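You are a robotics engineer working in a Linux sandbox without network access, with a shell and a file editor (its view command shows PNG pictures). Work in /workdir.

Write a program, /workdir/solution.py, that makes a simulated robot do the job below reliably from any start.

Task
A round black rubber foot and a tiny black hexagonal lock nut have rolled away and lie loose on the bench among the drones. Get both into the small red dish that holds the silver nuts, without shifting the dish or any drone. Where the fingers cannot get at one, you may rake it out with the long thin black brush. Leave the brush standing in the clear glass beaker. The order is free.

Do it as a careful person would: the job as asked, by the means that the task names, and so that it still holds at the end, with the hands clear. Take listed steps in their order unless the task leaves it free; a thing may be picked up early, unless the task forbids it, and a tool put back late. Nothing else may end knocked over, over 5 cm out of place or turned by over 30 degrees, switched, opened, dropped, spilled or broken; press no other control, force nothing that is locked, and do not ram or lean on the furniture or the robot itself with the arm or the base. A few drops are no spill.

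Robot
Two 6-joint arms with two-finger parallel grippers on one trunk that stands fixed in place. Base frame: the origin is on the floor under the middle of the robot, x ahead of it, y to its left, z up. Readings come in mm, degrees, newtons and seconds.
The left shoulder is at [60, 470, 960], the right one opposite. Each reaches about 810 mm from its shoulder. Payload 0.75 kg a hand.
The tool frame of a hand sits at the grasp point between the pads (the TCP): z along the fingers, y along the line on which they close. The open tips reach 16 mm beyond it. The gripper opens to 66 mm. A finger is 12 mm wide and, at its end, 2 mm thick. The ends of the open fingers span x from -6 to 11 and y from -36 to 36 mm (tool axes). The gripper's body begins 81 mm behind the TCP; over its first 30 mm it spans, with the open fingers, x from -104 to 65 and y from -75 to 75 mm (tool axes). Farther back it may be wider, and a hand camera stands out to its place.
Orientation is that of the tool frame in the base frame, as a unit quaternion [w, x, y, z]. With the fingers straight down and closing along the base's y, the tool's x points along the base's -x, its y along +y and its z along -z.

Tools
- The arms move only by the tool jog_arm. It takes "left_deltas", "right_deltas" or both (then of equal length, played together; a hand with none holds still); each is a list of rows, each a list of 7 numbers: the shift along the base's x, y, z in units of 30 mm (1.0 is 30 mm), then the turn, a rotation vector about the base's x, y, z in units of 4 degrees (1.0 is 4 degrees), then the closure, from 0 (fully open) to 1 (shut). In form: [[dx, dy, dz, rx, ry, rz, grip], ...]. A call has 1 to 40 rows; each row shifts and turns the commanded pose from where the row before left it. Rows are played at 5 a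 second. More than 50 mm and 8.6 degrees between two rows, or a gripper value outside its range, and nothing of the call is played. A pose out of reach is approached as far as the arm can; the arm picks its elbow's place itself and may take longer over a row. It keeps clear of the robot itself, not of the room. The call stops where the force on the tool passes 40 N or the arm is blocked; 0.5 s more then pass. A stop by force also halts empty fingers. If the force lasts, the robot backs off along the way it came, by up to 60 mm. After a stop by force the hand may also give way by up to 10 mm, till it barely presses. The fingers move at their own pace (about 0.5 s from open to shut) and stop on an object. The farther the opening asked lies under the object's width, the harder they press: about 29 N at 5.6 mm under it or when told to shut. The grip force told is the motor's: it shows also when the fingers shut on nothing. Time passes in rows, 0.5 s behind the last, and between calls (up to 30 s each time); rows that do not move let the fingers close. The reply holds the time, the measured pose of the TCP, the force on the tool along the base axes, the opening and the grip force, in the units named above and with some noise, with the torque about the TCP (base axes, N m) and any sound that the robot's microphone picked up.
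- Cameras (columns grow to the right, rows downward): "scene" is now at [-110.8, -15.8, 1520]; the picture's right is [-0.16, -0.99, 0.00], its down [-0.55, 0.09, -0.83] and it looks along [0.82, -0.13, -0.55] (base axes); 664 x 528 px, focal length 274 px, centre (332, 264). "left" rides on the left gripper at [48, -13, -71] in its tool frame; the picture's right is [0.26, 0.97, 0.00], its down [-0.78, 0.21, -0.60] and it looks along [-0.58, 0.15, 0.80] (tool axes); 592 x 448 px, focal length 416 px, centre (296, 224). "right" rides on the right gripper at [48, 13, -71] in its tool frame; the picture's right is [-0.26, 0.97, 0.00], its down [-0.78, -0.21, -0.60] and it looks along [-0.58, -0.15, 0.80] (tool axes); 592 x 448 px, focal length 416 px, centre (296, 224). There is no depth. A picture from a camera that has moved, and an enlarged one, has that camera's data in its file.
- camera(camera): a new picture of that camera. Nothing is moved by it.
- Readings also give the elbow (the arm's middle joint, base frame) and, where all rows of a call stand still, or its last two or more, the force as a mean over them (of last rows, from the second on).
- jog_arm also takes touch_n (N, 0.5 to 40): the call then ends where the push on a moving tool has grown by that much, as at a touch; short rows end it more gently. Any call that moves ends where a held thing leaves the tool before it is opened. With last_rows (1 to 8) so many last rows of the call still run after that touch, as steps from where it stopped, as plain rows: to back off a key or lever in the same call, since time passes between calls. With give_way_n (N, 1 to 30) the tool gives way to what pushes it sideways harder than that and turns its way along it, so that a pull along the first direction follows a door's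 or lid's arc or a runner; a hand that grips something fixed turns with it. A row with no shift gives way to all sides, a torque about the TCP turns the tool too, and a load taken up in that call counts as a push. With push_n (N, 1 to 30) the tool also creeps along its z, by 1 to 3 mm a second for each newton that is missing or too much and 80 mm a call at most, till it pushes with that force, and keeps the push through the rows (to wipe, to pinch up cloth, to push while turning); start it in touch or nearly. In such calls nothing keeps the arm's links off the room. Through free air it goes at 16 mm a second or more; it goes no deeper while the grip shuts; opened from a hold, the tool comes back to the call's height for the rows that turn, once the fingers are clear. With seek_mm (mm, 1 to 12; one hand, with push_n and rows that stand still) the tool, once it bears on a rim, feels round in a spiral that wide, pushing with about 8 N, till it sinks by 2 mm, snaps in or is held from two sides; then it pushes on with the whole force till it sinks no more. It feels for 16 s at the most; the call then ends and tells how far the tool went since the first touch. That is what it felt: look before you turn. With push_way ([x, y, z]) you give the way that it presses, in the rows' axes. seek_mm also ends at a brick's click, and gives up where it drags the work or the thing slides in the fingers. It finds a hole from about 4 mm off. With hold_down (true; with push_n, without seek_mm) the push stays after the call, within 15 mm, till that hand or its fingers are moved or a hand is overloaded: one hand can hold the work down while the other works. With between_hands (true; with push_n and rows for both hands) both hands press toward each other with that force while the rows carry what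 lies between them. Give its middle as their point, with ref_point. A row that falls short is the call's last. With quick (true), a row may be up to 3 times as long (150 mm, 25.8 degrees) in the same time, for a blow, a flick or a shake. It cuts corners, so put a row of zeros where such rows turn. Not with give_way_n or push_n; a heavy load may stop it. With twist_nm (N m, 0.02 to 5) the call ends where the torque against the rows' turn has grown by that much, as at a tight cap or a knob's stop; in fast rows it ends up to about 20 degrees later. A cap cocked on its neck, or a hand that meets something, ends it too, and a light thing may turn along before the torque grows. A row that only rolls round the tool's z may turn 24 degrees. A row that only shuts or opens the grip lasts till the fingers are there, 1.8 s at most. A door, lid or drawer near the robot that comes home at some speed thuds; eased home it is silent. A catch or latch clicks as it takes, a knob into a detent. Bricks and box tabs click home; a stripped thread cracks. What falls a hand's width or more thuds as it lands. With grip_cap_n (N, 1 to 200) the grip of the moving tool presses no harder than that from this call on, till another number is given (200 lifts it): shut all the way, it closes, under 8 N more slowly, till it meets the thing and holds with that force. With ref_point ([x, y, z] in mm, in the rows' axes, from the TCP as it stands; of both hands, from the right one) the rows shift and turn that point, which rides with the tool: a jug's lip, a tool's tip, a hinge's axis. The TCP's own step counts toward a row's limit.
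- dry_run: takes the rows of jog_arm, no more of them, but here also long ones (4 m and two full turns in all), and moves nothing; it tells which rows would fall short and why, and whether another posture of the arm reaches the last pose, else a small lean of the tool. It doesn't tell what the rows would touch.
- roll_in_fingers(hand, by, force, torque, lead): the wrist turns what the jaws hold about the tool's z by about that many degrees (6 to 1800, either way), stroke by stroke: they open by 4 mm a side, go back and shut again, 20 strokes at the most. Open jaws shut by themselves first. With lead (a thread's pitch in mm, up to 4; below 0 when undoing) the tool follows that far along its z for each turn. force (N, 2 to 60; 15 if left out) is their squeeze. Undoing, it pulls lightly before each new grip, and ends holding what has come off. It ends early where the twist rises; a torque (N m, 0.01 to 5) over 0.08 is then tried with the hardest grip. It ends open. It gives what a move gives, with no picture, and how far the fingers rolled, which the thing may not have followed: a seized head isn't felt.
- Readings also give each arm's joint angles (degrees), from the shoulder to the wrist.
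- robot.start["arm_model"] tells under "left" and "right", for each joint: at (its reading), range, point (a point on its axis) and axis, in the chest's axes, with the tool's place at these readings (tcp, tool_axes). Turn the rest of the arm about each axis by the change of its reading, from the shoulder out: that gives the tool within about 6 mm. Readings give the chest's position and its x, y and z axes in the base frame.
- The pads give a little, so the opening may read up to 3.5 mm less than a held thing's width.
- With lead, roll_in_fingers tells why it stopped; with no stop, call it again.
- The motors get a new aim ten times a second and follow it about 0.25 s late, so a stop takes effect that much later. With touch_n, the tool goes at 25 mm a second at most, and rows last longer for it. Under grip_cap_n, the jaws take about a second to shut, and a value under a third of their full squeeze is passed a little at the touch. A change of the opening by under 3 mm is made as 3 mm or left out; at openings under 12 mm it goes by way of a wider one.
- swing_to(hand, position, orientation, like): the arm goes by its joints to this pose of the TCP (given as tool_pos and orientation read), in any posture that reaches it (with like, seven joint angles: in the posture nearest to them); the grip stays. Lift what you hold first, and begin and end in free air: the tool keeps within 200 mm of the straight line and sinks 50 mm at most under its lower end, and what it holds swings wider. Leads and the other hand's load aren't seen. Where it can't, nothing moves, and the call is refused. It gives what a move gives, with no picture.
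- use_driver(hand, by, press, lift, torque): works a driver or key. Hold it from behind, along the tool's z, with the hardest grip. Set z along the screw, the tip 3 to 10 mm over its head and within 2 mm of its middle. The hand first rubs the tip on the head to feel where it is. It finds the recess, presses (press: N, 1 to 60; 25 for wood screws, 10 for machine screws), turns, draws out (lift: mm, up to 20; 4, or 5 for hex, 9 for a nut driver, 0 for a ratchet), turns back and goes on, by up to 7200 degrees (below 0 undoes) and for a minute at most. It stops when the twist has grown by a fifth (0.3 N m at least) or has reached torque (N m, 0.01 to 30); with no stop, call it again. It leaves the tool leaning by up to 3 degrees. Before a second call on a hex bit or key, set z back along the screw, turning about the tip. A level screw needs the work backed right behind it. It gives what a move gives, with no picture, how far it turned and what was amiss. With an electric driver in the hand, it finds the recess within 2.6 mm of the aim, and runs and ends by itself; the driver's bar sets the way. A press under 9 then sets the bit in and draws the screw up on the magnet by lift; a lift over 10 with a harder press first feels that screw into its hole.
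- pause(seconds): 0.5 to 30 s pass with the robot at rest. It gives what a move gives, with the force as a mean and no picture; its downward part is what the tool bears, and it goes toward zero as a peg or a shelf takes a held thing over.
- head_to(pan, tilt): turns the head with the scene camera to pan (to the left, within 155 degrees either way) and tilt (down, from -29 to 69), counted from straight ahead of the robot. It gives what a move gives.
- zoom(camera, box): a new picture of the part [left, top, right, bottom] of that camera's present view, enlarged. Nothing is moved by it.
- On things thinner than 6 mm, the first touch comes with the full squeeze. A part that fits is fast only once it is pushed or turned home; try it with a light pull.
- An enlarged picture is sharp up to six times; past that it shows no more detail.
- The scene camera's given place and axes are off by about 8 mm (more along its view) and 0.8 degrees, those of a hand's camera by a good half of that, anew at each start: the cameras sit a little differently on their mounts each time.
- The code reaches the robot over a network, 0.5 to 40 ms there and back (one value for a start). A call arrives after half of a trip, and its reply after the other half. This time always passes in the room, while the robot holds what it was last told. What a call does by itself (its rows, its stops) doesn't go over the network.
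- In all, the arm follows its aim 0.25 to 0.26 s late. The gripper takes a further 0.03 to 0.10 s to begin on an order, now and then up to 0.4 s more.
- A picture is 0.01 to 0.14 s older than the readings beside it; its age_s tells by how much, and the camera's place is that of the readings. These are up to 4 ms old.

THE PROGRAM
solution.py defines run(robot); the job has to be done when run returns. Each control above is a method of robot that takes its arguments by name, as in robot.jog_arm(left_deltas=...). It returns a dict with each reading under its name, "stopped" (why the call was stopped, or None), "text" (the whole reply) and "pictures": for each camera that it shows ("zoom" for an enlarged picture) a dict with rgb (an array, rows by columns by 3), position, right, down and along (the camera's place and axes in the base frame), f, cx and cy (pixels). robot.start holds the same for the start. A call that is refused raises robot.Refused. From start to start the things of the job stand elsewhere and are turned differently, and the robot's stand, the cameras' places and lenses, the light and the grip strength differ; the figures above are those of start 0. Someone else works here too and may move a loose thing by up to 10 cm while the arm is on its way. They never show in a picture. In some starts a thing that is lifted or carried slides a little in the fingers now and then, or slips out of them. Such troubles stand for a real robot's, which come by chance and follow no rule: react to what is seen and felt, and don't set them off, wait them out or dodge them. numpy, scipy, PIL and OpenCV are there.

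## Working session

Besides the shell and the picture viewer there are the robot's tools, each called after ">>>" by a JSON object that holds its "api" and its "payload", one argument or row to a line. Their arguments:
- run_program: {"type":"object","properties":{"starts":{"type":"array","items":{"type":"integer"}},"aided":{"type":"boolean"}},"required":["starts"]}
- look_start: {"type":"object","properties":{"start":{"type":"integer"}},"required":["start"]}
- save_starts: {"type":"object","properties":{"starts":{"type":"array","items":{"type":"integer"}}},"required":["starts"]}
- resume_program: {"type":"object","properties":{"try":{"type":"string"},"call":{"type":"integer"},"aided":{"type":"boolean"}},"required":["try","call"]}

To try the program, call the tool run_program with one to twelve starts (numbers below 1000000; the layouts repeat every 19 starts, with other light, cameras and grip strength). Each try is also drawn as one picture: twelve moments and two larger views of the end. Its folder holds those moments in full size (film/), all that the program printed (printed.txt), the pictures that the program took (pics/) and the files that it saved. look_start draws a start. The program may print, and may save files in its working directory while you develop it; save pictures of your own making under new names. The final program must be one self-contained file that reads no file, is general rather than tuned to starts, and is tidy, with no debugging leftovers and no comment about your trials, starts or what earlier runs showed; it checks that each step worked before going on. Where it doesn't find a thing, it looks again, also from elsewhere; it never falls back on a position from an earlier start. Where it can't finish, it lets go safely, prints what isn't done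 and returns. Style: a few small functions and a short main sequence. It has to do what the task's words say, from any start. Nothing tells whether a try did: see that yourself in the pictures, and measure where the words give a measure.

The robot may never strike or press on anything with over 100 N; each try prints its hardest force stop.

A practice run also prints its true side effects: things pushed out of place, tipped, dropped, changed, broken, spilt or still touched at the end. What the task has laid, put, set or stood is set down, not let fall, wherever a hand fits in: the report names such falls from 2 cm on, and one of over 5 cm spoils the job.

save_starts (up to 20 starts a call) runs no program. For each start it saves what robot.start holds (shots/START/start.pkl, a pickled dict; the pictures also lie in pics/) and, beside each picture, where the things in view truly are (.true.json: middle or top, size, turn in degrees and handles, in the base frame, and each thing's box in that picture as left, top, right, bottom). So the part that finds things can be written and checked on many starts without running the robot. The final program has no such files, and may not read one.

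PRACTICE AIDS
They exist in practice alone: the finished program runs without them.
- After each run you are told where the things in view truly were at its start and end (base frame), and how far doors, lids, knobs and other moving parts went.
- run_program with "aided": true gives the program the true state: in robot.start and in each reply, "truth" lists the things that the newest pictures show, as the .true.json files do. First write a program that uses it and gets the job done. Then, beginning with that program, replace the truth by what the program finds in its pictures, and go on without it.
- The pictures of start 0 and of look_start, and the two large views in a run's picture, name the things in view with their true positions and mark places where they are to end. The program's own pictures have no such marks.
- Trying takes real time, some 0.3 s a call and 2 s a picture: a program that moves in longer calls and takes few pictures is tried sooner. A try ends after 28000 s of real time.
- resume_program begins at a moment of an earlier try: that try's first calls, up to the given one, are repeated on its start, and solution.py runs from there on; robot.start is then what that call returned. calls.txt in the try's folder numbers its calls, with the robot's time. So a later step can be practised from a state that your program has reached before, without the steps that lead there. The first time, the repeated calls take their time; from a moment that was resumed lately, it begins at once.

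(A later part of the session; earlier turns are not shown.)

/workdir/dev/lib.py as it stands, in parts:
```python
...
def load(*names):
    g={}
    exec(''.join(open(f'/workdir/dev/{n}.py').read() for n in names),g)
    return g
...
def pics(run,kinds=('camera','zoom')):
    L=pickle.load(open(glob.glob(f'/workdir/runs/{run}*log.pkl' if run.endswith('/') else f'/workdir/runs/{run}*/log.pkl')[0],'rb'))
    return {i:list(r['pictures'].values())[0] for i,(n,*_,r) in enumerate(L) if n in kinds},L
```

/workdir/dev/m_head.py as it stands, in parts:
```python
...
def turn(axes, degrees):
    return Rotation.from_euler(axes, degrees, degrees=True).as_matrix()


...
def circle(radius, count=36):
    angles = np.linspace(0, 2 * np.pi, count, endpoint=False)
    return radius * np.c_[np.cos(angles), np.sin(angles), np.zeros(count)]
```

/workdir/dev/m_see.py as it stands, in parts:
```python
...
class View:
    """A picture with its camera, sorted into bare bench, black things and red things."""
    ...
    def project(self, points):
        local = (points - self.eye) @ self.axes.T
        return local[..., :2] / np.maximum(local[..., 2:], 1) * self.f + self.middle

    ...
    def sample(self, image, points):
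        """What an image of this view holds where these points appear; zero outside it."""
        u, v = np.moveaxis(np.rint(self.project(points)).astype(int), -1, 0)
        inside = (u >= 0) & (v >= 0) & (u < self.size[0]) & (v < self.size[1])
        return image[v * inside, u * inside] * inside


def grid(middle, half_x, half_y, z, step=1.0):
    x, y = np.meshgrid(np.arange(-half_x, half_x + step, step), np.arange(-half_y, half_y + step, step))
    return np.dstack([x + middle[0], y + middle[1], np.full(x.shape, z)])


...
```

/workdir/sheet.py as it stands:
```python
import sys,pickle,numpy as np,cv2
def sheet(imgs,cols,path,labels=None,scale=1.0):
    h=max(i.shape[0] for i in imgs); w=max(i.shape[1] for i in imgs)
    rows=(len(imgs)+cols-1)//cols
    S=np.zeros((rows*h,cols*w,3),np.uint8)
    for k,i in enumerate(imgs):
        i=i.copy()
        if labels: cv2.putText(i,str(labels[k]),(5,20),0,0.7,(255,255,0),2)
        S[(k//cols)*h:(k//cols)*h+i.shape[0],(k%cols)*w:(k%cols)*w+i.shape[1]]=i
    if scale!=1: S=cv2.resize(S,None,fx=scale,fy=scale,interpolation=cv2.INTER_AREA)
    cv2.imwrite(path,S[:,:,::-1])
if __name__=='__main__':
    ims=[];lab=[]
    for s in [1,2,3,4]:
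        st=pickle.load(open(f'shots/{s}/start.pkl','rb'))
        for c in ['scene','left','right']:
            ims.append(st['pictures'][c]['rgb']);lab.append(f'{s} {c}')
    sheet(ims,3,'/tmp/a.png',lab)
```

```bash
cd /workdir; cat dev/m_arm.py
```

```text
class Arm:
    """One arm, steered joint by joint so that sag and friction can be allowed for."""

    def __init__(self, robot, side):
        self.robot, self.side = robot, side
        model = robot.start["arm_model"][side]
        shoulder, elbow, wrist = np.array(model["point"])[[1, 3, 5]]
        self.shoulder = shoulder + robot.start["chest position"]
        self.upper, self.fore = np.linalg.norm([elbow - shoulder, wrist - elbow], axis=1)
        self.hand = np.linalg.norm(model["tcp"] - wrist)
        self.crook = model["at"][3] - np.degrees(np.arccos((elbow - shoulder) @ (wrist - elbow) / self.upper / self.fore))
        self.sag, self.way, self.grip = SAG, np.zeros(6), 0.0
        self.read(robot.start)
        self.aim = self.pos, self.rot

    def fk(self, q):
        fore = turn("ZY", [q[0], q[1] + q[2]])
        rot = fore @ turn("ZYZ", q[3:])
        elbow = self.shoulder + self.upper * turn("ZY", [q[0], q[1] + self.crook])[:, 2]
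        return elbow + self.fore * fore[:, 2] + self.hand * rot[:, 2], rot

    def ik(self, pos, rot):
        x, y, z = pos - self.hand * rot[:, 2] - self.shoulder
        cos = (x * x + y * y + z * z - self.upper ** 2 - self.fore ** 2) / (2 * self.upper * self.fore)
        bend = np.arccos(np.clip(cos, -1, 1))
        lean = np.arctan2(np.hypot(x, y), z) - np.arctan2(self.fore * np.sin(bend), self.upper + self.fore * np.cos(bend))
        q = np.degrees([np.arctan2(y, x), lean, bend]) + [0, -self.crook, self.crook]
        wrist = Rotation.from_matrix(turn("ZY", [q[0], q[1] + q[2]]).T @ rot)
        return np.r_[q, wrist.as_euler("ZYZ", degrees=True)]

    def margin(self, pos, rot):
        """Degrees left to the nearest joint limit at this pose."""
        q = self.ik(pos, rot)
        return min((q - JOINT_LOW).min(), (JOINT_HIGH - q).min())

    def read(self, reply):
        self.pos = np.array(reply[self.side + "_tool_pos"])
        self.rot = Rotation.from_quat(reply[self.side + "_orientation"], scalar_first=True).as_matrix()
        self.opening = reply[self.side + "_opening"]
        self.q = self.ik(self.pos, self.rot)

    def play(self, rows):
        for first in range(0, len(rows), 40):
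            reply = self.robot.jog_arm(**{self.side + "_deltas": rows[first:first + 40]})
            self.read(reply)
            if reply["stopped"]:
                self.aim = self.pos, self.rot
                raise Trouble(f"the {self.side} arm stopped: {reply['stopped']}")

    def follow(self, path, free=True):
        """Play a list of joint postures, each aimed ahead by what the joints will trail."""
        before = self.q
        rows = []
        for q in path:
            self.way = np.where(abs(q - before) > 0.06, np.sign(q - before), self.way)
            pos, rot = self.fk(q + self.sag + FRICTION * self.way)
            spin = Rotation.from_matrix(rot @ self.aim[1].T).as_rotvec(degrees=True)
            step = np.r_[(pos - self.aim[0]) / 30, spin / 4]
            parts = int(max(np.linalg.norm(step[:3]) / 1.6, np.linalg.norm(step[3:]) / 2.1)) + 1
            rows += [[*(step / parts).tolist(), self.grip]] * parts
            self.aim, before = (pos, rot), q
        self.play(rows + [[0] * 6 + [self.grip]])
        if free:
            self.sag = self.sag + 0.4 * np.clip(path[-1] - self.q, -1, 1)

    def travel(self, pos, rot):
        """Go through free air, all joints in step."""
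        goal = self.ik(pos, rot)
        count = int(max(abs(goal - self.q).max() / 6, np.linalg.norm(pos - self.pos) / 30)) + 2
        self.follow(np.linspace(self.q, goal, count + 1)[1:])

    def line(self, pos, rot, step=15, free=True):
        """Go in a straight line; free is false where the tool may touch something."""
        if self.ik(pos, rot)[2] < 20:
            raise Trouble(f"the {self.side} arm cannot reach there")
        spin = Rotation.from_matrix(rot @ self.rot.T).as_rotvec()
        count = int(max(np.linalg.norm(pos - self.pos) / step, np.degrees(np.linalg.norm(spin)) / 5)) + 1
        self.follow([self.ik(self.pos + (pos - self.pos) * part, Rotation.from_rotvec(spin * part).as_matrix() @ self.rot)
                     for part in np.arange(1, count + 1) / count], free)

    def settle(self, pos, rot, within=1.5):
        """Go in a line, and again while the tool rests too far beside the goal."""
        for _ in range(4):
            self.line(pos, rot, 10)
            if np.linalg.norm((pos - self.pos)[:2]) < within:
                break

    def touch_down(self, pos, rot):
        """Sink to pos and on, till something holds the tool up."""
        for depth in (10, 16, 22):
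            self.line(pos - depth * UP, rot, 4, free=False)
            dbg('touch', depth, self.pos - pos)
            if self.pos[2] > pos[2] - depth + 5:
                return
        raise Trouble("nothing was felt below the tool")

    def open_to(self, width):
        self.grip = 1 - width / FULL_OPEN
        self.play([[0] * 6 + [self.grip]] * 2)

    def park(self):
        """Lift the hand out of the head camera's view; this also tells where the motors aim."""
        pos, rot = self.shoulder + [200, -0.08 * self.shoulder[1], 270], tool_rot(0, 15)
        self.travel(pos, rot)
        quat = Rotation.from_matrix(rot).as_quat(scalar_first=True)
        self.read(self.robot.swing_to(hand=self.side, position=pos.tolist(), orientation=quat.tolist()))
        self.aim, self.sag = (pos, rot), SAG


class Hand(Arm):
    """An arm with its camera and what it holds."""

    def __init__(self, robot, side):
        super().__init__(robot, side)
        self.mount_errors = []
        self.source = None          # the pose at which the held thing was picked up

    def look(self):
        """A picture, its camera moved to where the fingertips show that it truly sits."""
        view = View(self.robot.camera(camera=self.side)["pictures"][self.side])
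        if self.source is None:
            self.check_mount(view)
        if self.mount_errors:
            view.eye += self.rot @ np.median(self.mount_errors, axis=0)
        return view

    def check_mount(self, view):
        errors = []
        for side in (-1, 1):
            corner = self.pos + self.rot @ [7, side * (self.opening / 2 + 0.3), 16]
            v, u = np.nonzero(cv2.morphologyEx(view.black.astype(np.uint8), cv2.MORPH_OPEN, disc(1)))
            pixels = np.c_[u, v][np.hypot(*(np.c_[u, v] - view.project(corner)).T) < 60]
            finger = np.zeros(view.black.shape, np.uint8)
            finger[pixels[:, 1], pixels[:, 0]] = 1
            outline = max(outlines(finger), key=cv2.contourArea, default=None)
            if outline is None:
                return
            seen = outline[np.argsort(outline @ [0.5 * side, 0.87])[:3]].mean(axis=0)
            errors.append((view.project(corner) - seen) / view.f @ view.axes[:2] * ((corner - view.eye) @ view.axes[2]) @ self.rot)
        dbg('mount', errors[0], errors[1])
        if np.linalg.norm(errors[0] - errors[1]) < 1 + self.opening / 20 and np.linalg.norm(errors, axis=1).max() < 12:
            self.mount_errors.append(np.mean(errors, axis=0))

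    def tip_height(self):
        return (self.pos + hand_points(self.opening) @ self.rot.T)[:, 2].min()

    def holds(self, thing):
        return 0.55 * thing.width < self.opening < 1.15 * thing.width + 3

    def withdraw(self):
        """Put back whatever is still held, and park with open fingers."""
        if self.source and self.opening > 4:
            pos, rot = self.source
            self.line(np.r_[self.pos[:2], max(self.pos[2], self.carry_height)], self.rot)
            self.travel(np.r_[pos[:2], self.pos[2]], rot)
            self.line(pos, rot, 8, free=False)
            self.open_to(self.opening + 12)
        self.source = None
        self.line(np.r_[self.pos[:2] - 30 * self.rot[:2, 2], max(self.pos[2], RIM + 70)], self.rot, 25)
        self.grip = 0.0
        self.park()
```

```bash
cd /workdir; cat dev/m_job.py; cat dev/spy.py; cat dev/lib.py; cat dev/show.py; cat dev/calls.py; cat dev/mos.py; ls runs
```

```text
def hand_points(opening):
    """Points on the fingers and under the gripper's body, in the tool frame."""
    fingers = [(2.5 + x * (4.5 + 0.35 * up), side * (opening / 2 + 2 + 0.2 * up), 16 - up)
               for up in (0, 4, 8, 14, 20, 30, 45, 65) for x in (-1, 0, 1) for side in (-1, 1)]
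    return np.vstack([fingers, grid([-20, 0], 85, 76.5, -81, 17).reshape(-1, 3), grid([65, 0], 0, 76.5, -111, 17).reshape(-1, 3)])


def head_view(robot):
    """The whole bench top, enlarged in three parts that are set side by side."""
    whole = View(robot.camera(camera="scene")["pictures"]["scene"])
    top, bottom = whole.project(np.array([[730, 0, RIM], [220, 0, BENCH]]))[:, 1]
    width = 83 * np.ceil((bottom - top) / 66 * 2) / 2
    lefts = whole.size[0] / 2 + width * np.array([-1.5, -0.5, 0.5])
    parts = [robot.zoom(camera="scene", box=[left, top, left + width, top + width * 66 / 83])["pictures"]["zoom"] for left in lefts]
    dbg('tiles', [(round(p['f']), round(p['cx'], 1), round(p['cy'], 1)) for p in parts])
    view = View(dict(parts[0], rgb=np.hstack([part["rgb"] for part in parts])))
    labels = cv2.connectedComponents(view.bare.astype(np.uint8), connectivity=4)[1]
    view.top = np.maximum.accumulate((labels == np.bincount(labels[labels > 0]).argmax())[::-1])[::-1]
    view.bare, view.black, view.red = view.bare & view.top, view.black & view.top, view.red & view.top
    view.whole = whole
    return view


def close_up(robot, whole, point, half):
    u, v = whole.project(point)
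    half = half * whole.scale(point)
    return View(robot.zoom(camera="scene", box=[u - half, v - 0.795 * half, u + half, v + 0.795 * half])["pictures"]["zoom"])


class Bench:
    """What the head camera shows with both hands parked."""

    def __init__(self, robot):
        self.view = view = head_view(robot)
        self.beaker = find_beaker(view, [500, 150], 230, 400)
        self.dish, self.contents = find_dish(view), np.zeros((0, 4))
        if self.dish:
            self.dish_place = view.on_level(view.project(self.dish.middle), BENCH)
            near = close_up(robot, view.whole, self.dish_place, 150)
            self.contents = dish_contents(near, self.dish)
        self.brush = find_brush(view)
        self.lumps = {thing: [place for place in find_lumps(view, thing) if place[0] < 700 and abs(place[1]) < 440] for thing in (NUT, FOOT)}
        dbg('bench: beaker', self.beaker, 'dish', self.dish and self.dish_place, 'brush', self.brush, 'lumps', list(self.lumps.values()), '\n   contents', (self.contents * [1, 1, 1, 100]).round().tolist())

    def done(self, thing):
        if thing is BRUSH:
            return self.brush_stands()
        _, _, radius, black = self.contents.T
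        return ((black > 0.4) & ((radius > 10) == (thing is FOOT))).any()

    def brush_stands(self):
        """Whether a long black thing has its lower end on the beaker's floor."""
        for outline in outlines(self.view.black) if self.beaker is not None else []:
            away = np.linalg.norm((self.view.on_level(outline, BENCH + 8) - self.beaker)[:, :2], axis=1)
            if away.min() < BEAKER_RADIUS and away.max() > 80:
                return True
        return False

    def obstacles(self, place):
        """Points that may belong to something other than the thing at this place."""
        view = self.view
        labels = cv2.connectedComponents((view.top & ~view.bare).astype(np.uint8))[1]
        clutter = (labels > 0) & (labels != view.sample(labels, place))
        depth = cv2.distanceTransform((clutter & ~view.red).astype(np.uint8), cv2.DIST_L2, 3)[::3, ::3] / view.scale(place)
        points = [view.on_level(3 * np.argwhere(clutter[::3, ::3])[:, ::-1], BENCH + up) for up in (8, 20)]
        points += [view.on_level(3 * np.argwhere(depth > up / 4 - 2)[:, ::-1], BENCH + up) for up in (32, 44, 56, 68, 80)]
        if self.beaker is not None:
            points += [circle(BEAKER_RADIUS + 3) + self.beaker + up * UP for up in range(-90, 80 if self.brush_stands() else 1, 6)]
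        return KDTree(np.vstack(points))


def crowding(obstacles, pos, rot, opening):
    """The room, in mm, that the hand would lack on its way in to this pose."""
    points = hand_points(opening) @ rot.T + pos
    return 20 - min(20, obstacles.query([points + back * rot @ BACK for back in (0, 15, 30, 45)], distance_upper_bound=20)[0].min())


def plan_lump(hands, bench, thing, place):
    """The hand and turn that take the thing with the most room and, tilted alike, reach the dish."""
    obstacles, plans = bench.obstacles(place), []
    for hand in hands:
        outward = bench.dish_place - hand.shoulder
        over_dish = bench.dish_place + 15 * outward / np.linalg.norm(outward) + 45 * UP
        tilts = [tilt for tilt in range(0, 46, 5) if hand.margin(over_dish, tool_rot(bearing(outward) + 20, tilt)) > 4]
        for tilt in tilts[:3]:
            for swing in range(-90, 91, 10):
                rot = tool_rot(bearing(place - hand.shoulder) + swing, tilt)
                pos = grasp_pose(thing, place, rot, BENCH)
                if min(hand.margin(pos, rot), hand.margin(first_look(pos, rot), rot)) > 4:
                    plans.append((crowding(obstacles, pos, rot, thing.width + GAP) + abs(swing) / 20 + tilt / 3, hand, rot, tilt, swing))
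    if not plans:
        raise Trouble(f"no hand reaches both the {thing.name} and the dish")
    best = min(plans, key=lambda plan: plan[0])
    dbg('plan', round(best[0], 1), best[1].side, best[3:])
    return best[1:4]


def plan_spot(hand, bench, thing, tilt):
    """The free spot in the dish (in its frame) and the turn of the hand that keep clear of what lies there."""
    spots = grid([0, 0], 26, 20, 0).reshape(-1, 3)
    room = np.minimum(45 - abs(spots[:, 0]), 40 - abs(spots[:, 1]))
    points = [dish_ring(6, up, 8) for up in ()]
    for x, y, radius, _ in bench.contents:
        room = np.minimum(room, np.hypot(spots[:, 0] - x, spots[:, 1] - y) - radius)
        points += [circle(radius - 0.8, 18) + [x, y, up] for up in range(4, int(1.8 * radius) + 2, 3)]
    if thing is NUT and not bench.done(FOOT):
        room = np.minimum(room, np.linalg.norm(spots - spots[room.argmax()], axis=1) - FOOT.width / 2 - 1)
    wall = grid([0, 0], 48, 44, 0, 2).reshape(-1, 3)
    wall = wall[(abs(wall[:, 0]) > 45) | (abs(wall[:, 1]) > 40)]
    obstacles = KDTree(np.vstack(points + [wall + up * UP for up in (6, 14, 22)]))
    around, plans = bench.obstacles(bench.dish_place), []
    for swing in range(-60, 61, 5):
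        rot = tool_rot(bearing(bench.dish_place - hand.shoulder) + swing, tilt)
        fingers = (hand_points(hand.opening + 6)[:36] - hand.held) @ rot.T @ bench.dish.rot
        best = np.argsort(-room)[:1 if thing is FOOT else 150]
        clear = obstacles.query(spots[best, None] + 2 * UP + fingers, distance_upper_bound=9)[0].min(axis=1)
        score = np.minimum(clear, 8) + np.minimum(room[best] - thing.width / 2, 6)
        spot = spots[best[score.argmax()]]
        pos = bench.dish_place + bench.dish.rot @ spot - rot @ hand.held
        if hand.margin(pos + 30 * UP, rot) > 0:
            plans.append((crowding(around, pos, rot, hand.opening) / 2 + abs(swing) / 30 - score.max(), spot, rot, swing, clear[score.argmax()], room[best[score.argmax()]]))
    if not plans:
        raise Trouble("the dish is out of reach")
    best = min(plans, key=lambda plan: plan[0])
    dbg('spot', best[1], np.array([best[0], *best[3:]]))
    return best[1:3]


def upright(rot, heading):
    """The turn of a hand that took the lying brush at rot, once the brush's end points down."""
    return turn("ZY", [heading + 180, 90]) @ turn("z", -bearing(rot[:, 2] - rot[:, 0])) @ rot


def plan_brush(hands, bench):
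    """The hand and turn that take the brush next to its head, and the heading at which it goes into the beaker."""
    place, heading = bench.brush
    obstacles, plans = bench.obstacles(place), []
    for hand in hands:
        for tilt in (20, 25, 30, 35):
            for lean in (0, -8, 8, -16, 16):
                rot = turn("ZXY", [heading, lean, 180 - tilt])
                pos = grasp_pose(BRUSH, place, rot, BENCH)
                if min(hand.margin(pos, rot), hand.margin(first_look(pos, rot), rot), hand.margin(pos + 200 * UP, rot)) > 3:
                    for swing in range(-80, 81, 10):
                        inward = bearing(bench.beaker - hand.shoulder) + swing
                        if min(hand.margin(bench.beaker + up * UP, upright(rot, inward)) for up in (10, 130)) > 5:
                            hides = max(0, 50 - abs(inward - bearing(bench.beaker - bench.view.eye)))
                            plans.append((crowding(obstacles, pos, rot, BRUSH.width + GAP) + abs(tilt - 30) / 5 + abs(lean) / 3 + abs(swing) / 20 + hides / 5, hand, rot, inward, tilt, lean, swing))
    if not plans:
        raise Trouble("no hand reaches both the brush and the beaker")
    best = min(plans, key=lambda plan: plan[0])
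    dbg('plan', round(best[0], 1), best[1].side, best[3:])
    return best[1:4]


def grasp_pose(thing, place, rot, level):
    """Where the TCP belongs so that the ends of the pads lie on the thing."""
    point = np.r_[place[:2], level + (15 if thing is FOOT else 5)]
    if thing is BRUSH:
        point += 27 * turn("z", bearing(rot[:, 2] - rot[:, 0]))[:, 0]
    return point - rot @ [2.5, 0, 12.5]


def first_look(pos, rot):
    far = pos + 130 * rot @ BACK
    return np.r_[far[:2], max(far[2], RIM + 45)]


def locate(hand, thing, place, rot, within, level=BENCH):
    """Find the thing anew with the hand's camera; for the brush, the hand's turn is set along it."""
    view = hand.look()
    found = find_lumps(view, thing, level) if thing is not BRUSH else []
    if thing is BRUSH and (brush := find_brush(view, level)):
        found, rot = [brush[0]], turn("z", brush[1] - bearing(rot[:, 2] - rot[:, 0])) @ rot
    dbg('locate', thing.name, [f - place for f in found], 'heading', round(bearing(rot[:, 2] - rot[:, 0]), 1), truth(thing.name, found))
    for new in found:
        if np.linalg.norm((new - place)[:2]) < within:
            return new, rot
    raise Trouble(f"the {thing.name} is not where it was seen")


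def pick(hand, thing, place, rot):
    """Close in on the thing by sight, feel for the bench, grip and lift. Gives where the thing was."""
    pos = first_look(grasp_pose(thing, place, rot, BENCH), rot)
    hand.travel(np.r_[pos[:2], max(pos[2], RIM + 100)], rot)
    hand.line(pos, rot, 25)
    place, rot = locate(hand, thing, place, rot, 50)
    hand.grip = 1 - (thing.width + GAP) / FULL_OPEN
    hand.line(grasp_pose(thing, place, rot, BENCH) + 45 * rot @ BACK, rot)
    place, rot = locate(hand, thing, place, rot, 15)
    pos = grasp_pose(thing, place, rot, BENCH)
    hand.settle(pos + 18 * UP, rot, 3)
    hand.touch_down(hand.pos * [0, 0, 1] + pos * [1, 1, 0] + (BENCH - hand.tip_height()) * UP, rot)
    level = hand.tip_height()
    dbg('level', round(level, 1))
    place, rot = locate(hand, thing, place, rot, 12, level)
    pos = grasp_pose(thing, place, rot, level)
    dbg('off', (pos - hand.pos) @ rot)
    if thing is FOOT:
        hand.line(pos, rot, 4)
    elif np.linalg.norm((pos - hand.pos)[:2]) > 3:
        hand.line(pos + 6 * UP, rot, 4)
        hand.line(pos - 4 * UP, rot, 4, free=False)
    hand.open_to(0)
    hand.source, hand.carry_height = (hand.pos, hand.rot), RIM + 125 if thing is BRUSH else hand.pos[2] + 55
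    hand.held = (np.r_[place[:2], level] - hand.pos) @ hand.rot * [1, 0, 1]
    dbg('gripped', hand.opening, 'held', hand.held, (pos - hand.pos) @ rot)
    if not hand.holds(thing):
        raise Trouble(f"the fingers missed the {thing.name}")
    hand.line(np.r_[hand.pos[:2], hand.carry_height], rot)
    if not hand.holds(thing):
        raise Trouble(f"the {thing.name} slipped")
    return np.r_[place[:2], level]


def put_in_dish(hand, bench, thing, tilt, shift):
    """Carry the held thing to a free spot, aim by the dish's outline and set it down."""
    spot, rot = plan_spot(hand, bench, thing, tilt)
    middle, yaw = bench.dish_place + shift, bearing(bench.dish.rot[:, 0])
    pos = middle + turn("z", yaw) @ spot + 2 * UP - rot @ hand.held
    for back, within in (([50, 0, -85], 30), ([30, 0, -50], 10)):
        hand.line(pos + rot @ back, rot, 20)
        dish = fit_dish(hand.look(), middle, yaw)
        twist = dish.rot @ turn("z", -yaw)
        dbg('dish', dish.middle - middle, 'twist', Rotation.from_matrix(twist).as_rotvec(degrees=True), 'seen', round(dish.seen), round(dish.misfit, 1), truth('nut dish', [dish.middle]))
        if dish.seen < 80 or np.linalg.norm(dish.middle - middle) > within:
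            raise Trouble("the dish is not where it was seen")
        held = hand.pos + hand.rot @ hand.held
        middle = held + (dish.middle - held) @ twist
        pos = middle + turn("z", yaw) @ spot + 2 * UP - rot @ hand.held
    hand.line(pos + 30 * UP, rot, 12)
    hand.settle(pos + 14 * UP, rot, 1.2)
    dbg('above', hand.pos - pos, hand.opening, in_dish(thing.name, spot))
    if not hand.holds(thing):
        raise Trouble(f"the {thing.name} slipped")
    hand.line(pos - 4 * UP, rot, 3, free=False)
    dbg('down', hand.pos - pos, in_dish(thing.name, spot))
    hand.source = None
    hand.open_to(hand.opening + 8)
    hand.line(pos + 40 * UP, rot, 8)
    dbg('left', in_dish(thing.name, spot))


def brush_end(view, before, end, rot_up):
    """Where the lower end of the hanging brush shows, or None."""
    new = view.black & ~before.sample(before.black, view.on_level(np.dstack(np.meshgrid(*map(np.arange, view.size))), RIM))
    for outline in sorted(outlines(cv2.morphologyEx(new.astype(np.uint8), cv2.MORPH_OPEN, disc(2 * view.scale(end)))), key=len, reverse=True):
        points = view.on_level(outline, end[2])
        points = points[np.linalg.norm(points - end, axis=1) < 70]
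        if len(points) > 40:
            return points[np.argsort(np.linalg.norm(points - view.eye, axis=1))[:12]].mean(axis=0)


def put_in_beaker(hand, bench, inward, shift):
    """Turn the brush upright, aim its end with the head camera, lower it to the floor and lean it over."""
    robot, picked = hand.robot, hand.source[1]
    tip = hand.held + (HANDLE * turn("z", bearing(picked[:, 2] - picked[:, 0]))[:, 0] + 6 * UP) @ picked * [1, 0, 1]
    rot = upright(picked, inward)
    end = bench.beaker + shift + 22 * UP
    hand.travel(end + 10 * UP - rot @ tip, rot)
    for _ in range(4):
        hand.line(end - rot @ tip, rot)
        here = hand.pos + hand.rot @ tip
        view = close_up(robot, bench.view.whole, here - shift, 190)
        beaker, seen = find_beaker(view, bench.beaker, 60, 60), brush_end(view, bench.view, here - shift, rot)
        dbg('beaker', beaker, 'end', seen, 'expected', here - shift, hand.opening, end_truth())
        if beaker is None or seen is None or not hand.holds(BRUSH):
            raise Trouble("the brush cannot be aimed at the beaker")
        end[:2] = (here + beaker - seen)[:2]
        if np.linalg.norm((beaker - seen)[:2]) < 8:
            break
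    end[2] = BENCH + shift[2] + 3
    hand.line(end + 15 * UP - rot @ tip, rot, 10)
    hand.touch_down(end - rot @ tip, rot)
    dbg('floor', end_truth())
    end = hand.pos + hand.rot @ tip
    rot = turn("ZYZ", [inward, 10, -inward]) @ rot
    hand.line(end - rot @ tip, rot, 4, free=False)
    dbg('leaned', end_truth())
    hand.source = None
    hand.open_to(30)
    hand.line(hand.pos - 60 * rot[:, 2], rot, 10)
    dbg('released', end_truth())


def run(robot):
    hands = [Hand(robot, side) for side in ("left", "right")]
    for hand in hands:
        hand.park()
    robot.head_to(pan=0, tilt=47)
    tries = dict.fromkeys((NUT, FOOT, BRUSH), 0)
    while True:
        bench = Bench(robot)
        undone = [thing for thing in tries if not bench.done(thing)]
        thing = next((thing for thing in undone if tries[thing] < MAX_TRIES), None)
        if thing is None:
            break
        tries[thing] += 1
        hand = None
        try:
            if thing is BRUSH:
                if bench.brush is None or bench.beaker is None:
                    raise Trouble("the brush or the beaker is not in sight")
                place = bench.brush[0]
                hand, rot, inward = plan_brush(hands, bench)
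                put_in_beaker(hand, bench, inward, pick(hand, thing, place, rot) - place * [1, 1, 0] - BENCH * UP)
            else:
                if not bench.lumps[thing] or not bench.dish:
                    raise Trouble(f"the {thing.name} or the dish is not in sight")
                place = bench.lumps[thing][0]
                hand, rot, tilt = plan_lump(hands, bench, thing, place)
                put_in_dish(hand, bench, thing, tilt, pick(hand, thing, place, rot) - place * [1, 1, 0] - BENCH * UP)
        except Trouble as trouble:
            print("Trouble:", trouble)
        if hand:
            hand.withdraw()
    print("Not done: " + ", ".join(thing.name for thing in undone) if undone else "All done.")

# ---------------- development only ----------------
import pickle as _pickle, time as _time, traceback as _tb
class Spy:
    def __init__(s, robot):
        s._r = robot; s.start = robot.start; s.Refused = robot.Refused; s.log = [('start', {}, robot.start)]; s.truth = {}; s._t(robot.start); s.last=robot.start
    def _t(s, r):
        for t in r.get('truth') or []:
            s.truth[t['name']] = t
    def note(s, tag, data): s.log.append((tag, data, None))
    def __getattr__(s, name):
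        f = getattr(s._r, name)
        def call(**kw):
            r = f(**kw); s._t(r); s.log.append((name, kw, r))
            if 'clock' in r: s.last=r
            if r.get('stopped'): print('   STOP', name, r['stopped'])
            return r
        return call
    def dump(s): _pickle.dump(s.log, open('log.pkl', 'wb'))
def dbg(*a): print('[%d %.0f]'%(len(_spy.log)-1,_spy.last['clock']),*[str(x).replace('array','').replace('np.float64','') for x in a])
def truth(name, found):
    t=_spy.truth.get({'brush':'flux brush'}.get(name,name))
    return t and ('true',t['centre'],t['tilt'],[(f-t['centre'])[:2] for f in found][:1])
def in_dish(name, spot):
    t,d=_spy.truth.get(name),_spy.truth.get('nut dish')
    if t and d:
        p=(np.array(t['centre'])-d['centre'])@turn('z',d['yaw']); return 'in dish',p[:2],'z',t['foot_top_z'],'tilt',t['tilt'],'want +-',spot[:2]
def end_truth():
    t,b=_spy.truth.get('flux brush'),_spy.truth.get('lab beaker')
    return t and b and ('brush-beaker',np.array(t['centre'])-b['centre'],t['foot_top_z'],'tilt',t['tilt'],'beaker',b['centre'],b['tilt'])
_run = run
def run(robot):
    np.set_printoptions(suppress=True, precision=1, linewidth=200)
    global _spy
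    _spy = spy = Spy(robot)
    import sys
    out=sys.stdout; sys.stdout=open('dev.txt','w')
    try: _run(spy)
    except Exception: print(_tb.format_exc())
    finally:
        spy.dump(); sys.stdout.close(); sys.stdout=out
import pickle,glob,json,sys
sys.path.insert(0,'/workdir')
from sheet import sheet
def load(*names):
    g={}
    exec(''.join(open(f'/workdir/dev/{n}.py').read() for n in names),g)
    return g
def masks(v):
    import numpy as np
    im=v.rgb.clip(0,255).astype('uint8').copy()
    im[v.black]=(0,0,255);im[v.red]=(255,0,0);im[~v.black&~v.red&~v.bare]=(0,255,0)
    return im
def pics(run,kinds=('camera','zoom')):
    L=pickle.load(open(glob.glob(f'/workdir/runs/{run}*log.pkl' if run.endswith('/') else f'/workdir/runs/{run}*/log.pkl')[0],'rb'))
    return {i:list(r['pictures'].values())[0] for i,(n,*_,r) in enumerate(L) if n in kinds},L
import sys;sys.path.insert(0,'/workdir/dev')
from lib import *
globals().update(load('m_head','m_see'))
P,L=pics(sys.argv[1]);ks=[int(k) for k in sys.argv[3:]];mode=sys.argv[2]
ims=[P[k]['rgb'] for k in ks] if 'r' in mode else []
if 'm' in mode: ims+=[masks(View(P[k])) for k in ks]
sheet(ims,min(len(ks),4 if len(ks)!=6 else 3),'/tmp/a.png',ks*2,0.8)
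import sys;sys.path.insert(0,'/workdir/dev')
from lib import *
import numpy as np
np.set_printoptions(suppress=True,precision=1,linewidth=200)
P,L=pics(sys.argv[1]);side=sys.argv[2]
for i in range(int(sys.argv[3]),int(sys.argv[4])+1):
    n,kw,r=L[i]
    if r and 'clock' in r:
        d=np.array(kw.get(side+'_deltas',[[0]*7]))
        T={t['name']:(t['centre'],t['tilt']) for t in r.get('truth') or [] if t['name'] in sys.argv[5:]}
        print(i,n,len(d),d[:,:3].sum(0)*30,round(r['clock'],1),r[side+'_tool_pos'],'F',r[side+'_wrist_force'],'o',r[side+'_opening'],r[side+'_finger_force'],T,(r['stopped'] or '')[:90])
import sys;sys.path.insert(0,'/workdir/dev')
from lib import *
import numpy as np,cv2
def mosaic(s):
    P,L=pics(f'007_start{s}/');ks=sorted(P)
    f=1050.;t=[P[k] for k in ks[1:4]]
    cx=max(f/p['f']*p['cx'] for p in t);cy=min(f/p['f']*p['cy'] for p in t)
    W=int(cx+max(f/p['f']*(664-p['cx']) for p in t));H=int(cy+min(f/p['f']*(528-p['cy']) for p in t))
    C=np.zeros((H,W,3),np.uint8)
    for p in t:
        k=f/p['f'];M=np.array([[k,0,cx-k*p['cx']+(k-1)/2],[0,k,cy-k*p['cy']+(k-1)/2]])
        w=cv2.warpAffine(p['rgb'],M,(W,H),borderMode=cv2.BORDER_REPLICATE);m=cv2.warpAffine(np.ones((528,664),np.uint8),M,(W,H),flags=cv2.INTER_NEAREST)
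        C[m>0]=w[m>0]
    T={}
    for e in L:
        for q in (e[2] or {}).get('truth') or []: T[q['name']]=q
    return dict(t[0],rgb=C,f=f,cx=cx,cy=cy),T,P[ks[4]],L
S=(0,1,3,4,5,6,7,8,9,10)
if __name__=='__main__':
    globals().update(load('m_arm','m_view'))
    ims=[]
    for s in (1,5,7,9):
        p,T,_,_=mosaic(s);ims+=[p['rgb'],masks(View(p))]
    sheet(ims,2,'/tmp/a.png',None,0.68)
002_start0
003_start0
004_start0
004_start2
005_start2
007_start0
007_start1
007_start10
007_start3
007_start4
007_start5
007_start6
007_start7
007_start8
007_start9
008_start0
009_start0
010_start0
```

```bash
cd /workdir; cat runs/010_start0/dev.txt; python dev/show.py 010 r $(python - <<'E'
import sys;sys.path.insert(0,'/workdir/dev')
from lib import *
P,L=pics('010')
print(*[i for i in P if L[i][1].get('camera')!='scene'][:12])
E
)
```

```text
[9 9] tiles [(877, 996.0, 258.2), (876, 332.0, 258.2), (877, -332.0, 258.2)]
[10 9] bench: beaker [587. 106. 995.] dish [519.8 -29.1 900. ] brush (([395.1, 145.4, 906. ]), (-90.22683936362567)) lumps [[([ 417.6, -267.9,  903.6])], [([ 490.2, -170.4,  910.4])]] 
   contents [[24.0, 14.0, 5.0, 1.0], [21.0, -12.0, 5.0, 3.0], [0.0, 17.0, 6.0, 4.0], [-2.0, -19.0, 5.0, 5.0], [-23.0, 16.0, 5.0, 6.0], [-29.0, -17.0, 5.0, 4.0]]
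[10 9] plan 24.9 right (30, -70)
[13 15] mount [  6.7 -12.3   2.5] [-0.4 -0.6 -0.4]
[13 15] locate lock nut [([-14.3,   2.6,   0. ])] heading -40.5 ('true', [410.0, -263.0, 904.0], 0, [([-6.7, -2.3])])
[15 17] mount [-0.5 -1.2 -0.6] [-0.7 -1.1 -0.7]
[15 17] locate lock nut [([ 3.3, -2. ,  0. ])] heading -40.5 ('true', [410.0, -263.0, 904.0], 0, [([-3.4, -4.3])])
[17 21] touch 10 [ 1.  -0.7  0.3]
[17 21] level 900.2
[18 21] mount [-2.2  0.4 -1.5] [-0.6 -0.9 -0.6]
[18 21] locate lock nut [([ 2.8, -0.1,  0.2])] heading -40.5 ('true', [410.0, -263.0, 904.0], 0, [([-0.6, -4.4])])
[18 21] off [-0.6  1.6  0.8]
   STOP jog_arm stopped in row 1 (right hand): the force on the tool passed its limit at 42 N (the readings are from after the stop); the commanded pose is now the measured one
Trouble: the right arm stopped: stopped in row 1 (right hand): the force on the tool passed its limit at 42 N (the readings are from after the stop); the commanded pose is now the measured one
[26 28] tiles [(877, 996.0, 258.6), (876, 332.0, 258.6), (877, -332.0, 258.6)]
[27 28] bench: beaker [587. 106. 995.] dish [519.9 -29.2 900. ] brush (([396. , 145.4, 906. ]), (-90.7916161930664)) lumps [[([ 428.8, -282.4,  903.6])], [([ 490.2, -170.4,  910.4])]] 
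   contents [[24.0, 14.0, 5.0, 1.0], [21.0, -12.0, 6.0, 2.0], [1.0, 17.0, 6.0, 5.0], [-2.0, -19.0, 5.0, 3.0], [-23.0, 16.0, 5.0, 6.0], [-29.0, -17.0, 5.0, 6.0]]
[27 28] plan 26.5 right (30, 10)
[30 33] mount [ -7.3 -10.   -7.2] [-0.8  0.8 -0.4]
[30 33] locate lock nut [([-14.7,   3.3,   0. ])] heading 37.0 ('true', [420.0, -277.0, 904.0], 0, [([-5.9, -2.1])])
[32 35] mount [  6.6 -11.9   2.5] [-1.   0.3 -0.6]
[32 35] locate lock nut [([525.7, 407.2,   0. ]), ([ 3.3, -2.6,  0. ])] heading 37.0 ('true', [420.0, -277.0, 904.0], 0, [([519.8, 405.1])])
[34 39] touch 10 [ 2.3  0.3 -0.5]
[34 39] level 899.6
[35 39] mount [0.1 1.  0.3] [ -5.  -10.7  -5.6]
[35 39] locate lock nut [] heading 37.0 ('true', [420.0, -277.0, 904.0], 0, [])
Trouble: the lock nut is not where it was seen
[42 45] tiles [(877, 996.0, 258.6), (876, 332.0, 258.6), (877, -332.0, 258.6)]
[43 45] bench: beaker [587. 106. 995.] dish [519.8 -29.  900. ] brush (([395.8, 145.4, 906. ]), (-90.6663629651971)) lumps [[([ 428.7, -282.3,  903.6])], [([ 490.2, -170.4,  910.4])]] 
   contents [[23.0, 14.0, 5.0, 2.0], [21.0, -12.0, 5.0, 2.0], [0.0, 17.0, 5.0, 5.0], [-2.0, -19.0, 5.0, 4.0], [-23.0, 15.0, 5.0, 6.0], [-29.0, -17.0, 5.0, 6.0]]
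[43 45] plan 10.0 right (30, 0)
[46 49] mount [-5.3  1.3 -3.6] [-1.   0.5 -0.6]
[46 49] locate rubber foot [([-14.9,  -0.8,   0. ])] heading 34.9 ('true', [480.0, -165.0, 911.0], 0, [([-4.6, -6.2])])
[48 52] mount [ 5.8 -8.6  2.5] [-0.9  0.3 -0.6]
[48 52] locate rubber foot [([-1.7, -0.9,  0. ])] heading 34.9 ('true', [480.0, -165.0, 911.0], 0, [([-6.3, -7.1])])
[50 56] touch 10 [ 0.6  1.4 -0.7]
[50 56] level 899.3
[51 56] mount [-0.8  0.1 -0.5] [-5.9 11.2 -2.1]
[51 56] locate rubber foot [] heading 34.9 ('true', [480.0, -165.0, 911.0], 0, [])
Trouble: the rubber foot is not where it was seen
[58 62] tiles [(877, 996.0, 258.6), (876, 332.0, 258.6), (877, -332.0, 258.6)]
[59 62] bench: beaker [587. 106. 995.] dish [519.9 -29.1 900. ] brush (([395.8, 145.4, 906. ]), (-90.66181854755766)) lumps [[([ 428.7, -282.3,  903.6])], [([ 490.2, -170.4,  910.4])]] 
   contents [[23.0, 14.0, 5.0, 1.0], [21.0, -12.0, 5.0, 1.0], [0.0, 17.0, 5.0, 6.0], [-2.0, -19.0, 5.0, 3.0], [-23.0, 15.0, 5.0, 6.0], [-29.0, -17.0, 5.0, 7.0]]
[59 62] plan 10.0 right (30, 0)
[62 67] mount [-3.  -1.9 -2.5] [-0.7  0.2 -0.5]
[62 67] locate rubber foot [([-14.2,  -0.6,   0. ])] heading 34.9 ('true', [480.0, -165.0, 911.0], 0, [([-4.1, -6. ])])
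[64 69] mount [ 1.4 -2.5  0.5] [-1.   1.  -0.5]
[64 69] locate rubber foot [([-1.9, -1.1,  0. ])] heading 34.9 ('true', [480.0, -165.0, 911.0], 0, [([-6. , -7.1])])
[66 73] touch 10 [-0.3  1.3 -0.9]
[66 73] level 899.2
[67 73] mount [-0.7 -0.1 -0.6] [-5.3 11.8 -1.6]
[67 73] locate rubber foot [] heading 34.9 ('true', [480.0, -165.0, 911.0], 0, [])
Trouble: the rubber foot is not where it was seen
[74 80] tiles [(877, 996.0, 258.6), (876, 332.0, 258.6), (877, -332.0, 258.6)]
[75 80] bench: beaker [587. 106. 995.] dish [519.8 -29.1 900. ] brush (([396.1, 145.4, 906. ]), (-90.83428627078868)) lumps [[([ 428.7, -282.3,  903.6])], [([ 490.2, -170.4,  910.4])]] 
   contents [[23.0, 14.0, 5.0, 1.0], [21.0, -12.0, 5.0, 2.0], [0.0, 17.0, 5.0, 7.0], [-2.0, -19.0, 5.0, 4.0], [-23.0, 15.0, 5.0, 6.0], [-29.0, -17.0, 5.0, 6.0]]
[75 80] plan 1.0 left ((-54.620474555258525), 30, 0, -20)
[78 85] mount [1.6 2.4 0.7] [ 5.1 13.5  1.1]
[78 85] locate brush [([ -9.4, -15.7,   0. ])] heading -89.3 ('true', [397.0, 102.0, 906.0], 90, [([-10.3,  27.7])])
[80 88] mount [1.4 1.5 0.8] [1.4 1.2 0.8]
[80 88] locate brush [([4.4, 9.2, 0. ])] heading -88.7 ('true', [397.0, 102.0, 906.0], 90, [([-5.9, 36.9])])
[82 92] touch 10 [-0.2 -1.5  5.4]
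[82 92] level 905.3
[83 92] mount [-10.8  -4.   -7. ] [1.5 1.1 0.8]
[83 92] locate brush [] heading -88.7 ('true', [397.0, 102.0, 906.0], 90, [])
Trouble: the brush is not where it was seen
[90 98] tiles [(877, 996.0, 258.6), (876, 332.0, 258.6), (877, -332.0, 258.6)]
[91 98] bench: beaker [587. 106. 995.] dish [519.8 -29.1 900. ] brush (([395.9, 145.4, 906. ]), (-90.73837244450854)) lumps [[([ 428.7, -282.4,  903.6])], [([ 490.2, -170.5,  910.4])]] 
   contents [[23.0, 14.0, 5.0, 1.0], [21.0, -12.0, 5.0, 2.0], [1.0, 17.0, 6.0, 5.0], [-2.0, -19.0, 5.0, 4.0], [-23.0, 16.0, 5.0, 7.0], [-29.0, -17.0, 5.0, 6.0]]
[91 98] plan 1.0 left ((-54.620474555258525), 30, 0, -20)
[94 104] mount [1.8 2.2 0.8] [ 4.9 13.4  1. ]
[94 104] locate brush [([ -6.7, -11.5,   0. ])] heading -90.2 ('true', [397.0, 102.0, 906.0], 90, [([-7.8, 31.9])])
[96 106] mount [-9.  -8.6 -4.8] [1.5 1.4 0.8]
[96 106] locate brush [([1.7, 3.9, 0. ])] heading -88.8 ('true', [397.0, 102.0, 906.0], 90, [([-6.1, 35.7])])
[98 110] touch 10 [ 1.4 -0.1  5.5]
[98 110] level 905.4
[99 110] mount [-10.8  -3.9  -7. ] [1.4 0.9 0.8]
[99 110] locate brush [] heading -88.8 ('true', [397.0, 102.0, 906.0], 90, [])
Trouble: the brush is not where it was seen
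[106 116] tiles [(877, 996.0, 258.6), (876, 332.0, 258.6), (877, -332.0, 258.6)]
[107 116] bench: beaker [587. 106. 995.] dish [519.8 -29.2 900. ] brush (([396. , 145.4, 906. ]), (-90.77568842210827)) lumps [[([ 428.7, -282.4,  903.6])], [([ 490.2, -170.5,  910.4])]] 
   contents [[24.0, 14.0, 5.0, 1.0], [21.0, -12.0, 5.0, 2.0], [1.0, 17.0, 6.0, 5.0], [-2.0, -19.0, 5.0, 3.0], [-23.0, 16.0, 5.0, 7.0], [-29.0, -17.0, 5.0, 6.0]]
Not done: lock nut, rubber foot, brush
```

View /tmp/a.png

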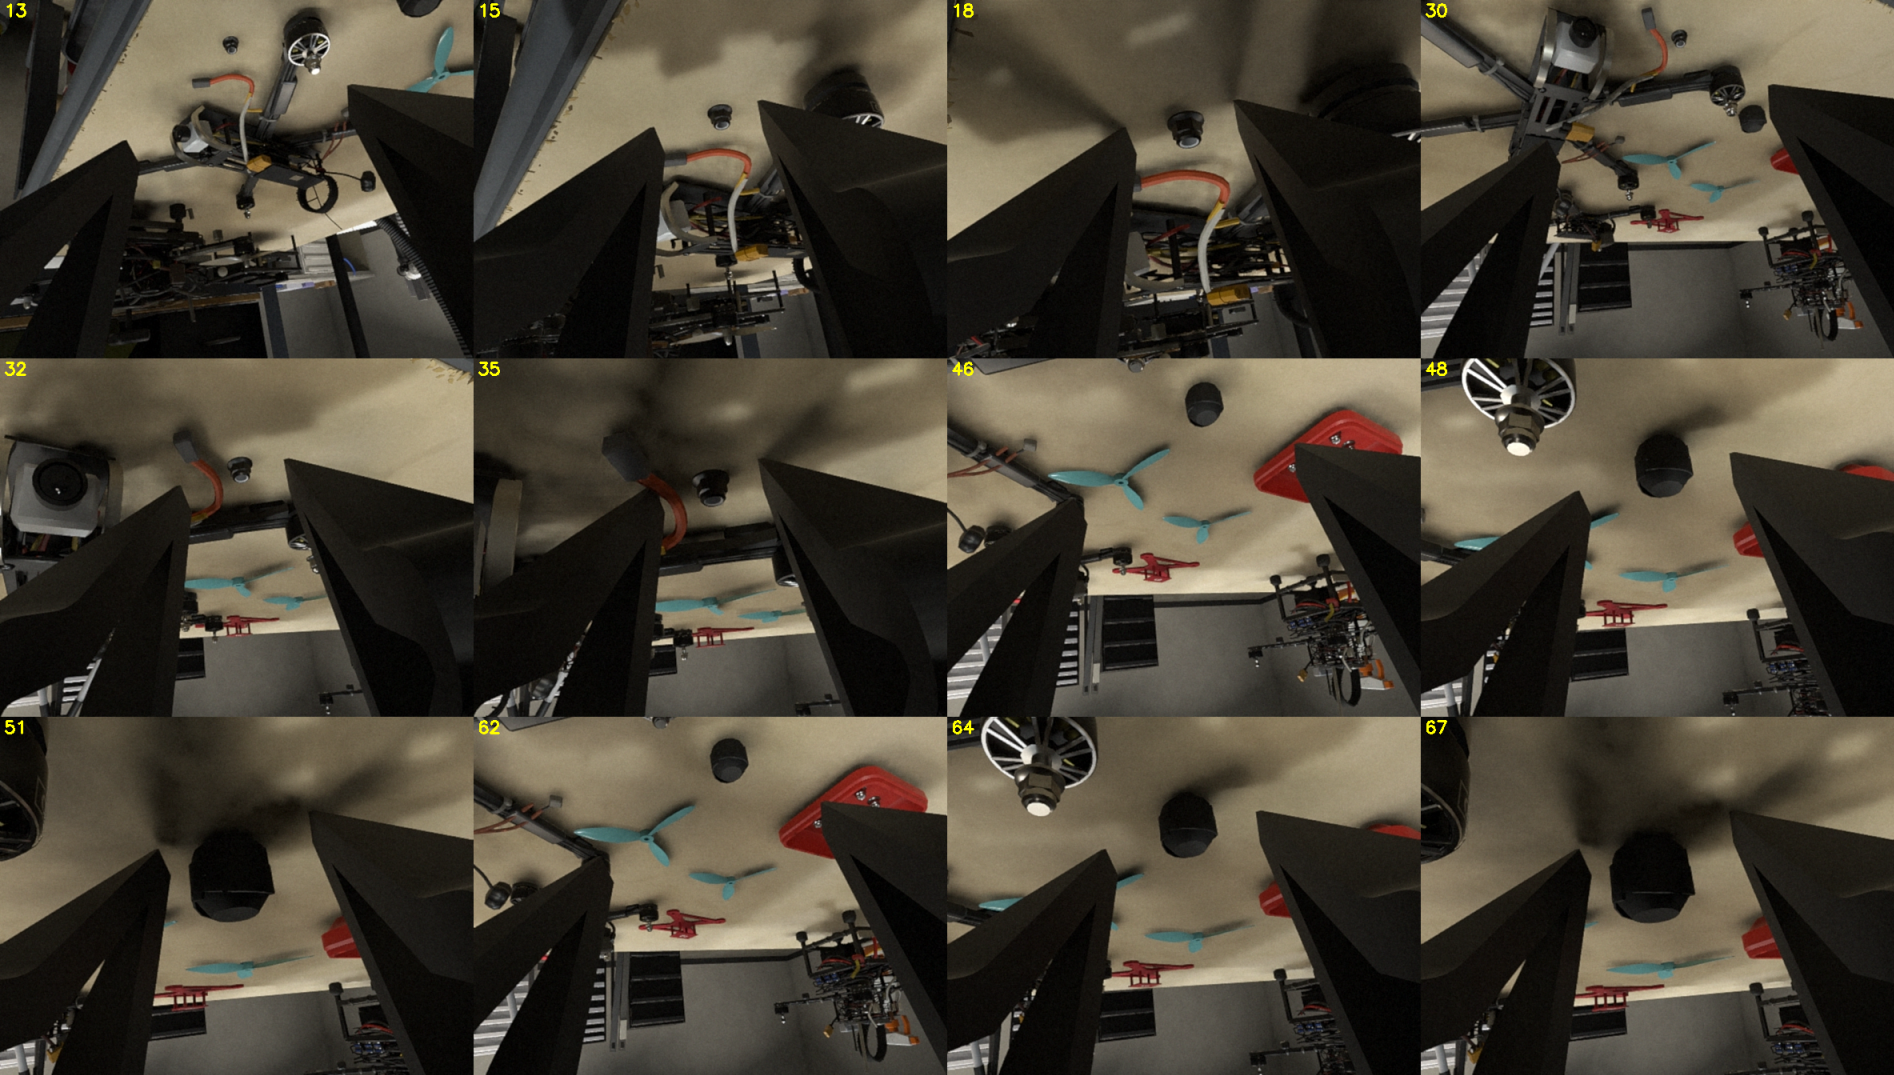

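```bash
cd /workdir; cat > /tmp/t1.py <<'E'
import sys;sys.path.insert(0,'/workdir/dev')
from lib import *
globals().update(load('m_head','m_see'))
np.set_printoptions(suppress=True,precision=2,linewidth=200)
def match_edges(view, inner, outer, shifts):
    light = np.log(view.rgb[..., 1])
    steps = view.sample(light, outer + shifts[..., None, :]) - view.sample(light, inner + shifts[..., None, :])
    score = cv2.GaussianBlur(np.clip(steps, -0.5, 0.5).mean(axis=2) * 2, (0, 0), 1.2)
    return shifts.reshape(-1, 3)[score.argmax()], score.max()
def finger_edges(opening):
    up=np.linspace(0,1,14)[:,None]
    inner=[];outer=[]
    for s in (-1,1):
        for a,d,n in (([7,4.9,16],[7,4,-22],[0.4,0.3,0.6]),([7,0,16],[-8.8,0,0],[0,-0.8,0.3]),([-1.8,0,16],[-6.6,1.8,-22],[0,-0.9,0])):
            p=(np.array(a)+[0,opening/2,0]+up*d)
            inner.append((p-n)*[1,s,1]);outer.append((p+n)*[1,s,1])
    return np.vstack(inner),np.vstack(outer)
import time
ims=[];lab=[]
for run in ('010','009','008','005'):
    P,L=pics(run)
    last=L[0][2]
    for i,(n,kw,r) in enumerate(L):
        if r and 'clock' in r and 'left_tool_pos' in r: last=r
        if n=='camera' and kw['camera']!='scene':
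            side=kw['camera'];v=View(P[i]);pos=np.array(last[side+'_tool_pos']);rot=Rotation.from_quat(last[side+'_orientation'],scalar_first=True).as_matrix();o=last[side+'_opening']
            if o<20: continue
            inner,outer=finger_edges(o)
            t=time.time()
            sh=grid([0,0],9,9,0,0.3)@turn('y',-27).T@rot.T
            s,sc=match_edges(v,pos+inner@rot.T,pos+outer@rot.T,sh)
            print(run,i,side,round(o),(-s@rot),round(sc,2),round(time.time()-t,2))
            im=P[i]['rgb'].copy()
            for p in v.project(pos+inner@rot.T+s): cv2.circle(im,tuple(np.rint(p).astype(int)),1,(255,0,0),-1)
            for p in v.project(pos+outer@rot.T+s): cv2.circle(im,tuple(np.rint(p).astype(int)),1,(0,255,0),-1)
            ims.append(im);lab.append(f'{run} {i}')
k=[0,2,9,len(ims)-1,12,14]
sheet([ims[j] for j in k],3,'/tmp/a.png',[lab[j] for j in k],1)
E
python /tmp/t1.py
```

```text
010 13 right 66 [ 0.8  -0.9   0.41] 0.69 0.06
010 15 right 31 [ 0.53 -1.2   0.27] 0.89 0.04
010 18 right 32 [ 0.53 -0.9   0.27] 0.87 0.03
010 30 right 66 [0.8  0.3  0.41] 0.78 0.04
010 32 right 31 [ 0.27 -0.    0.14] 0.73 0.04
010 35 right 31 [0.27 0.3  0.14] 0.72 0.04
010 46 right 66 [0.27 0.3  0.14] 0.43 0.04
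010 48 right 45 [0.27 0.3  0.14] 0.8 0.04
010 51 right 45 [0.53 0.6  0.27] 0.9 0.04
010 62 right 66 [ 0.8  -0.    0.41] 0.43 0.04
010 64 right 45 [0.27 0.6  0.14] 0.8 0.04
010 67 right 45 [0.53 0.6  0.27] 0.91 0.04
010 78 left 66 [2.41 1.2  1.23] 0.73 0.04
010 80 left 29 [2.41 0.9  1.23] 0.98 0.04
010 83 left 31 [2.41 1.2  1.23] 0.96 0.04
010 94 left 66 [2.67 1.2  1.36] 0.71 0.04
010 96 left 29 [2.67 1.2  1.36] 0.98 0.04
010 99 left 30 [2.41 0.9  1.23] 0.96 0.04
005 8 right 66 [ 3.74 -0.    1.91] 0.66 0.13
005 10 right 66 [ 3.47 -0.3   1.77] 0.57 0.06
005 13 right 66 [ 3.21 -0.    1.63] 0.64 0.04
005 16 right 66 [3.74 1.8  1.91] 0.58 0.05
005 19 right 66 [ 3.21 -0.3   1.63] 0.62 0.07
005 22 right 66 [3.47 1.8  1.77] 0.61 0.03
005 24 right 66 [3.21 2.4  1.63] 0.59 0.04
005 27 right 66 [3.47 1.2  1.77] 0.62 0.03
005 30 right 66 [3.47 2.1  1.77] 0.56 0.03
005 33 right 66 [3.47 1.5  1.77] 0.69 0.04
005 36 right 66 [3.47 1.2  1.77] 0.69 0.04
005 38 right 66 [3.47 1.2  1.77] 0.68 0.04
005 41 right 66 [4.01 3.6  2.04] 0.8 0.04
005 46 left 66 [-2.41  4.8  -1.23] 0.61 0.04
005 48 left 66 [-3.21  4.5  -1.63] 0.58 0.04
005 51 left 66 [-3.47  4.8  -1.77] 0.58 0.04
005 54 left 66 [-1.6   0.3  -0.82] 0.47 0.04
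005 56 left 66 [-1.87 -0.   -0.95] 0.4 0.03
```

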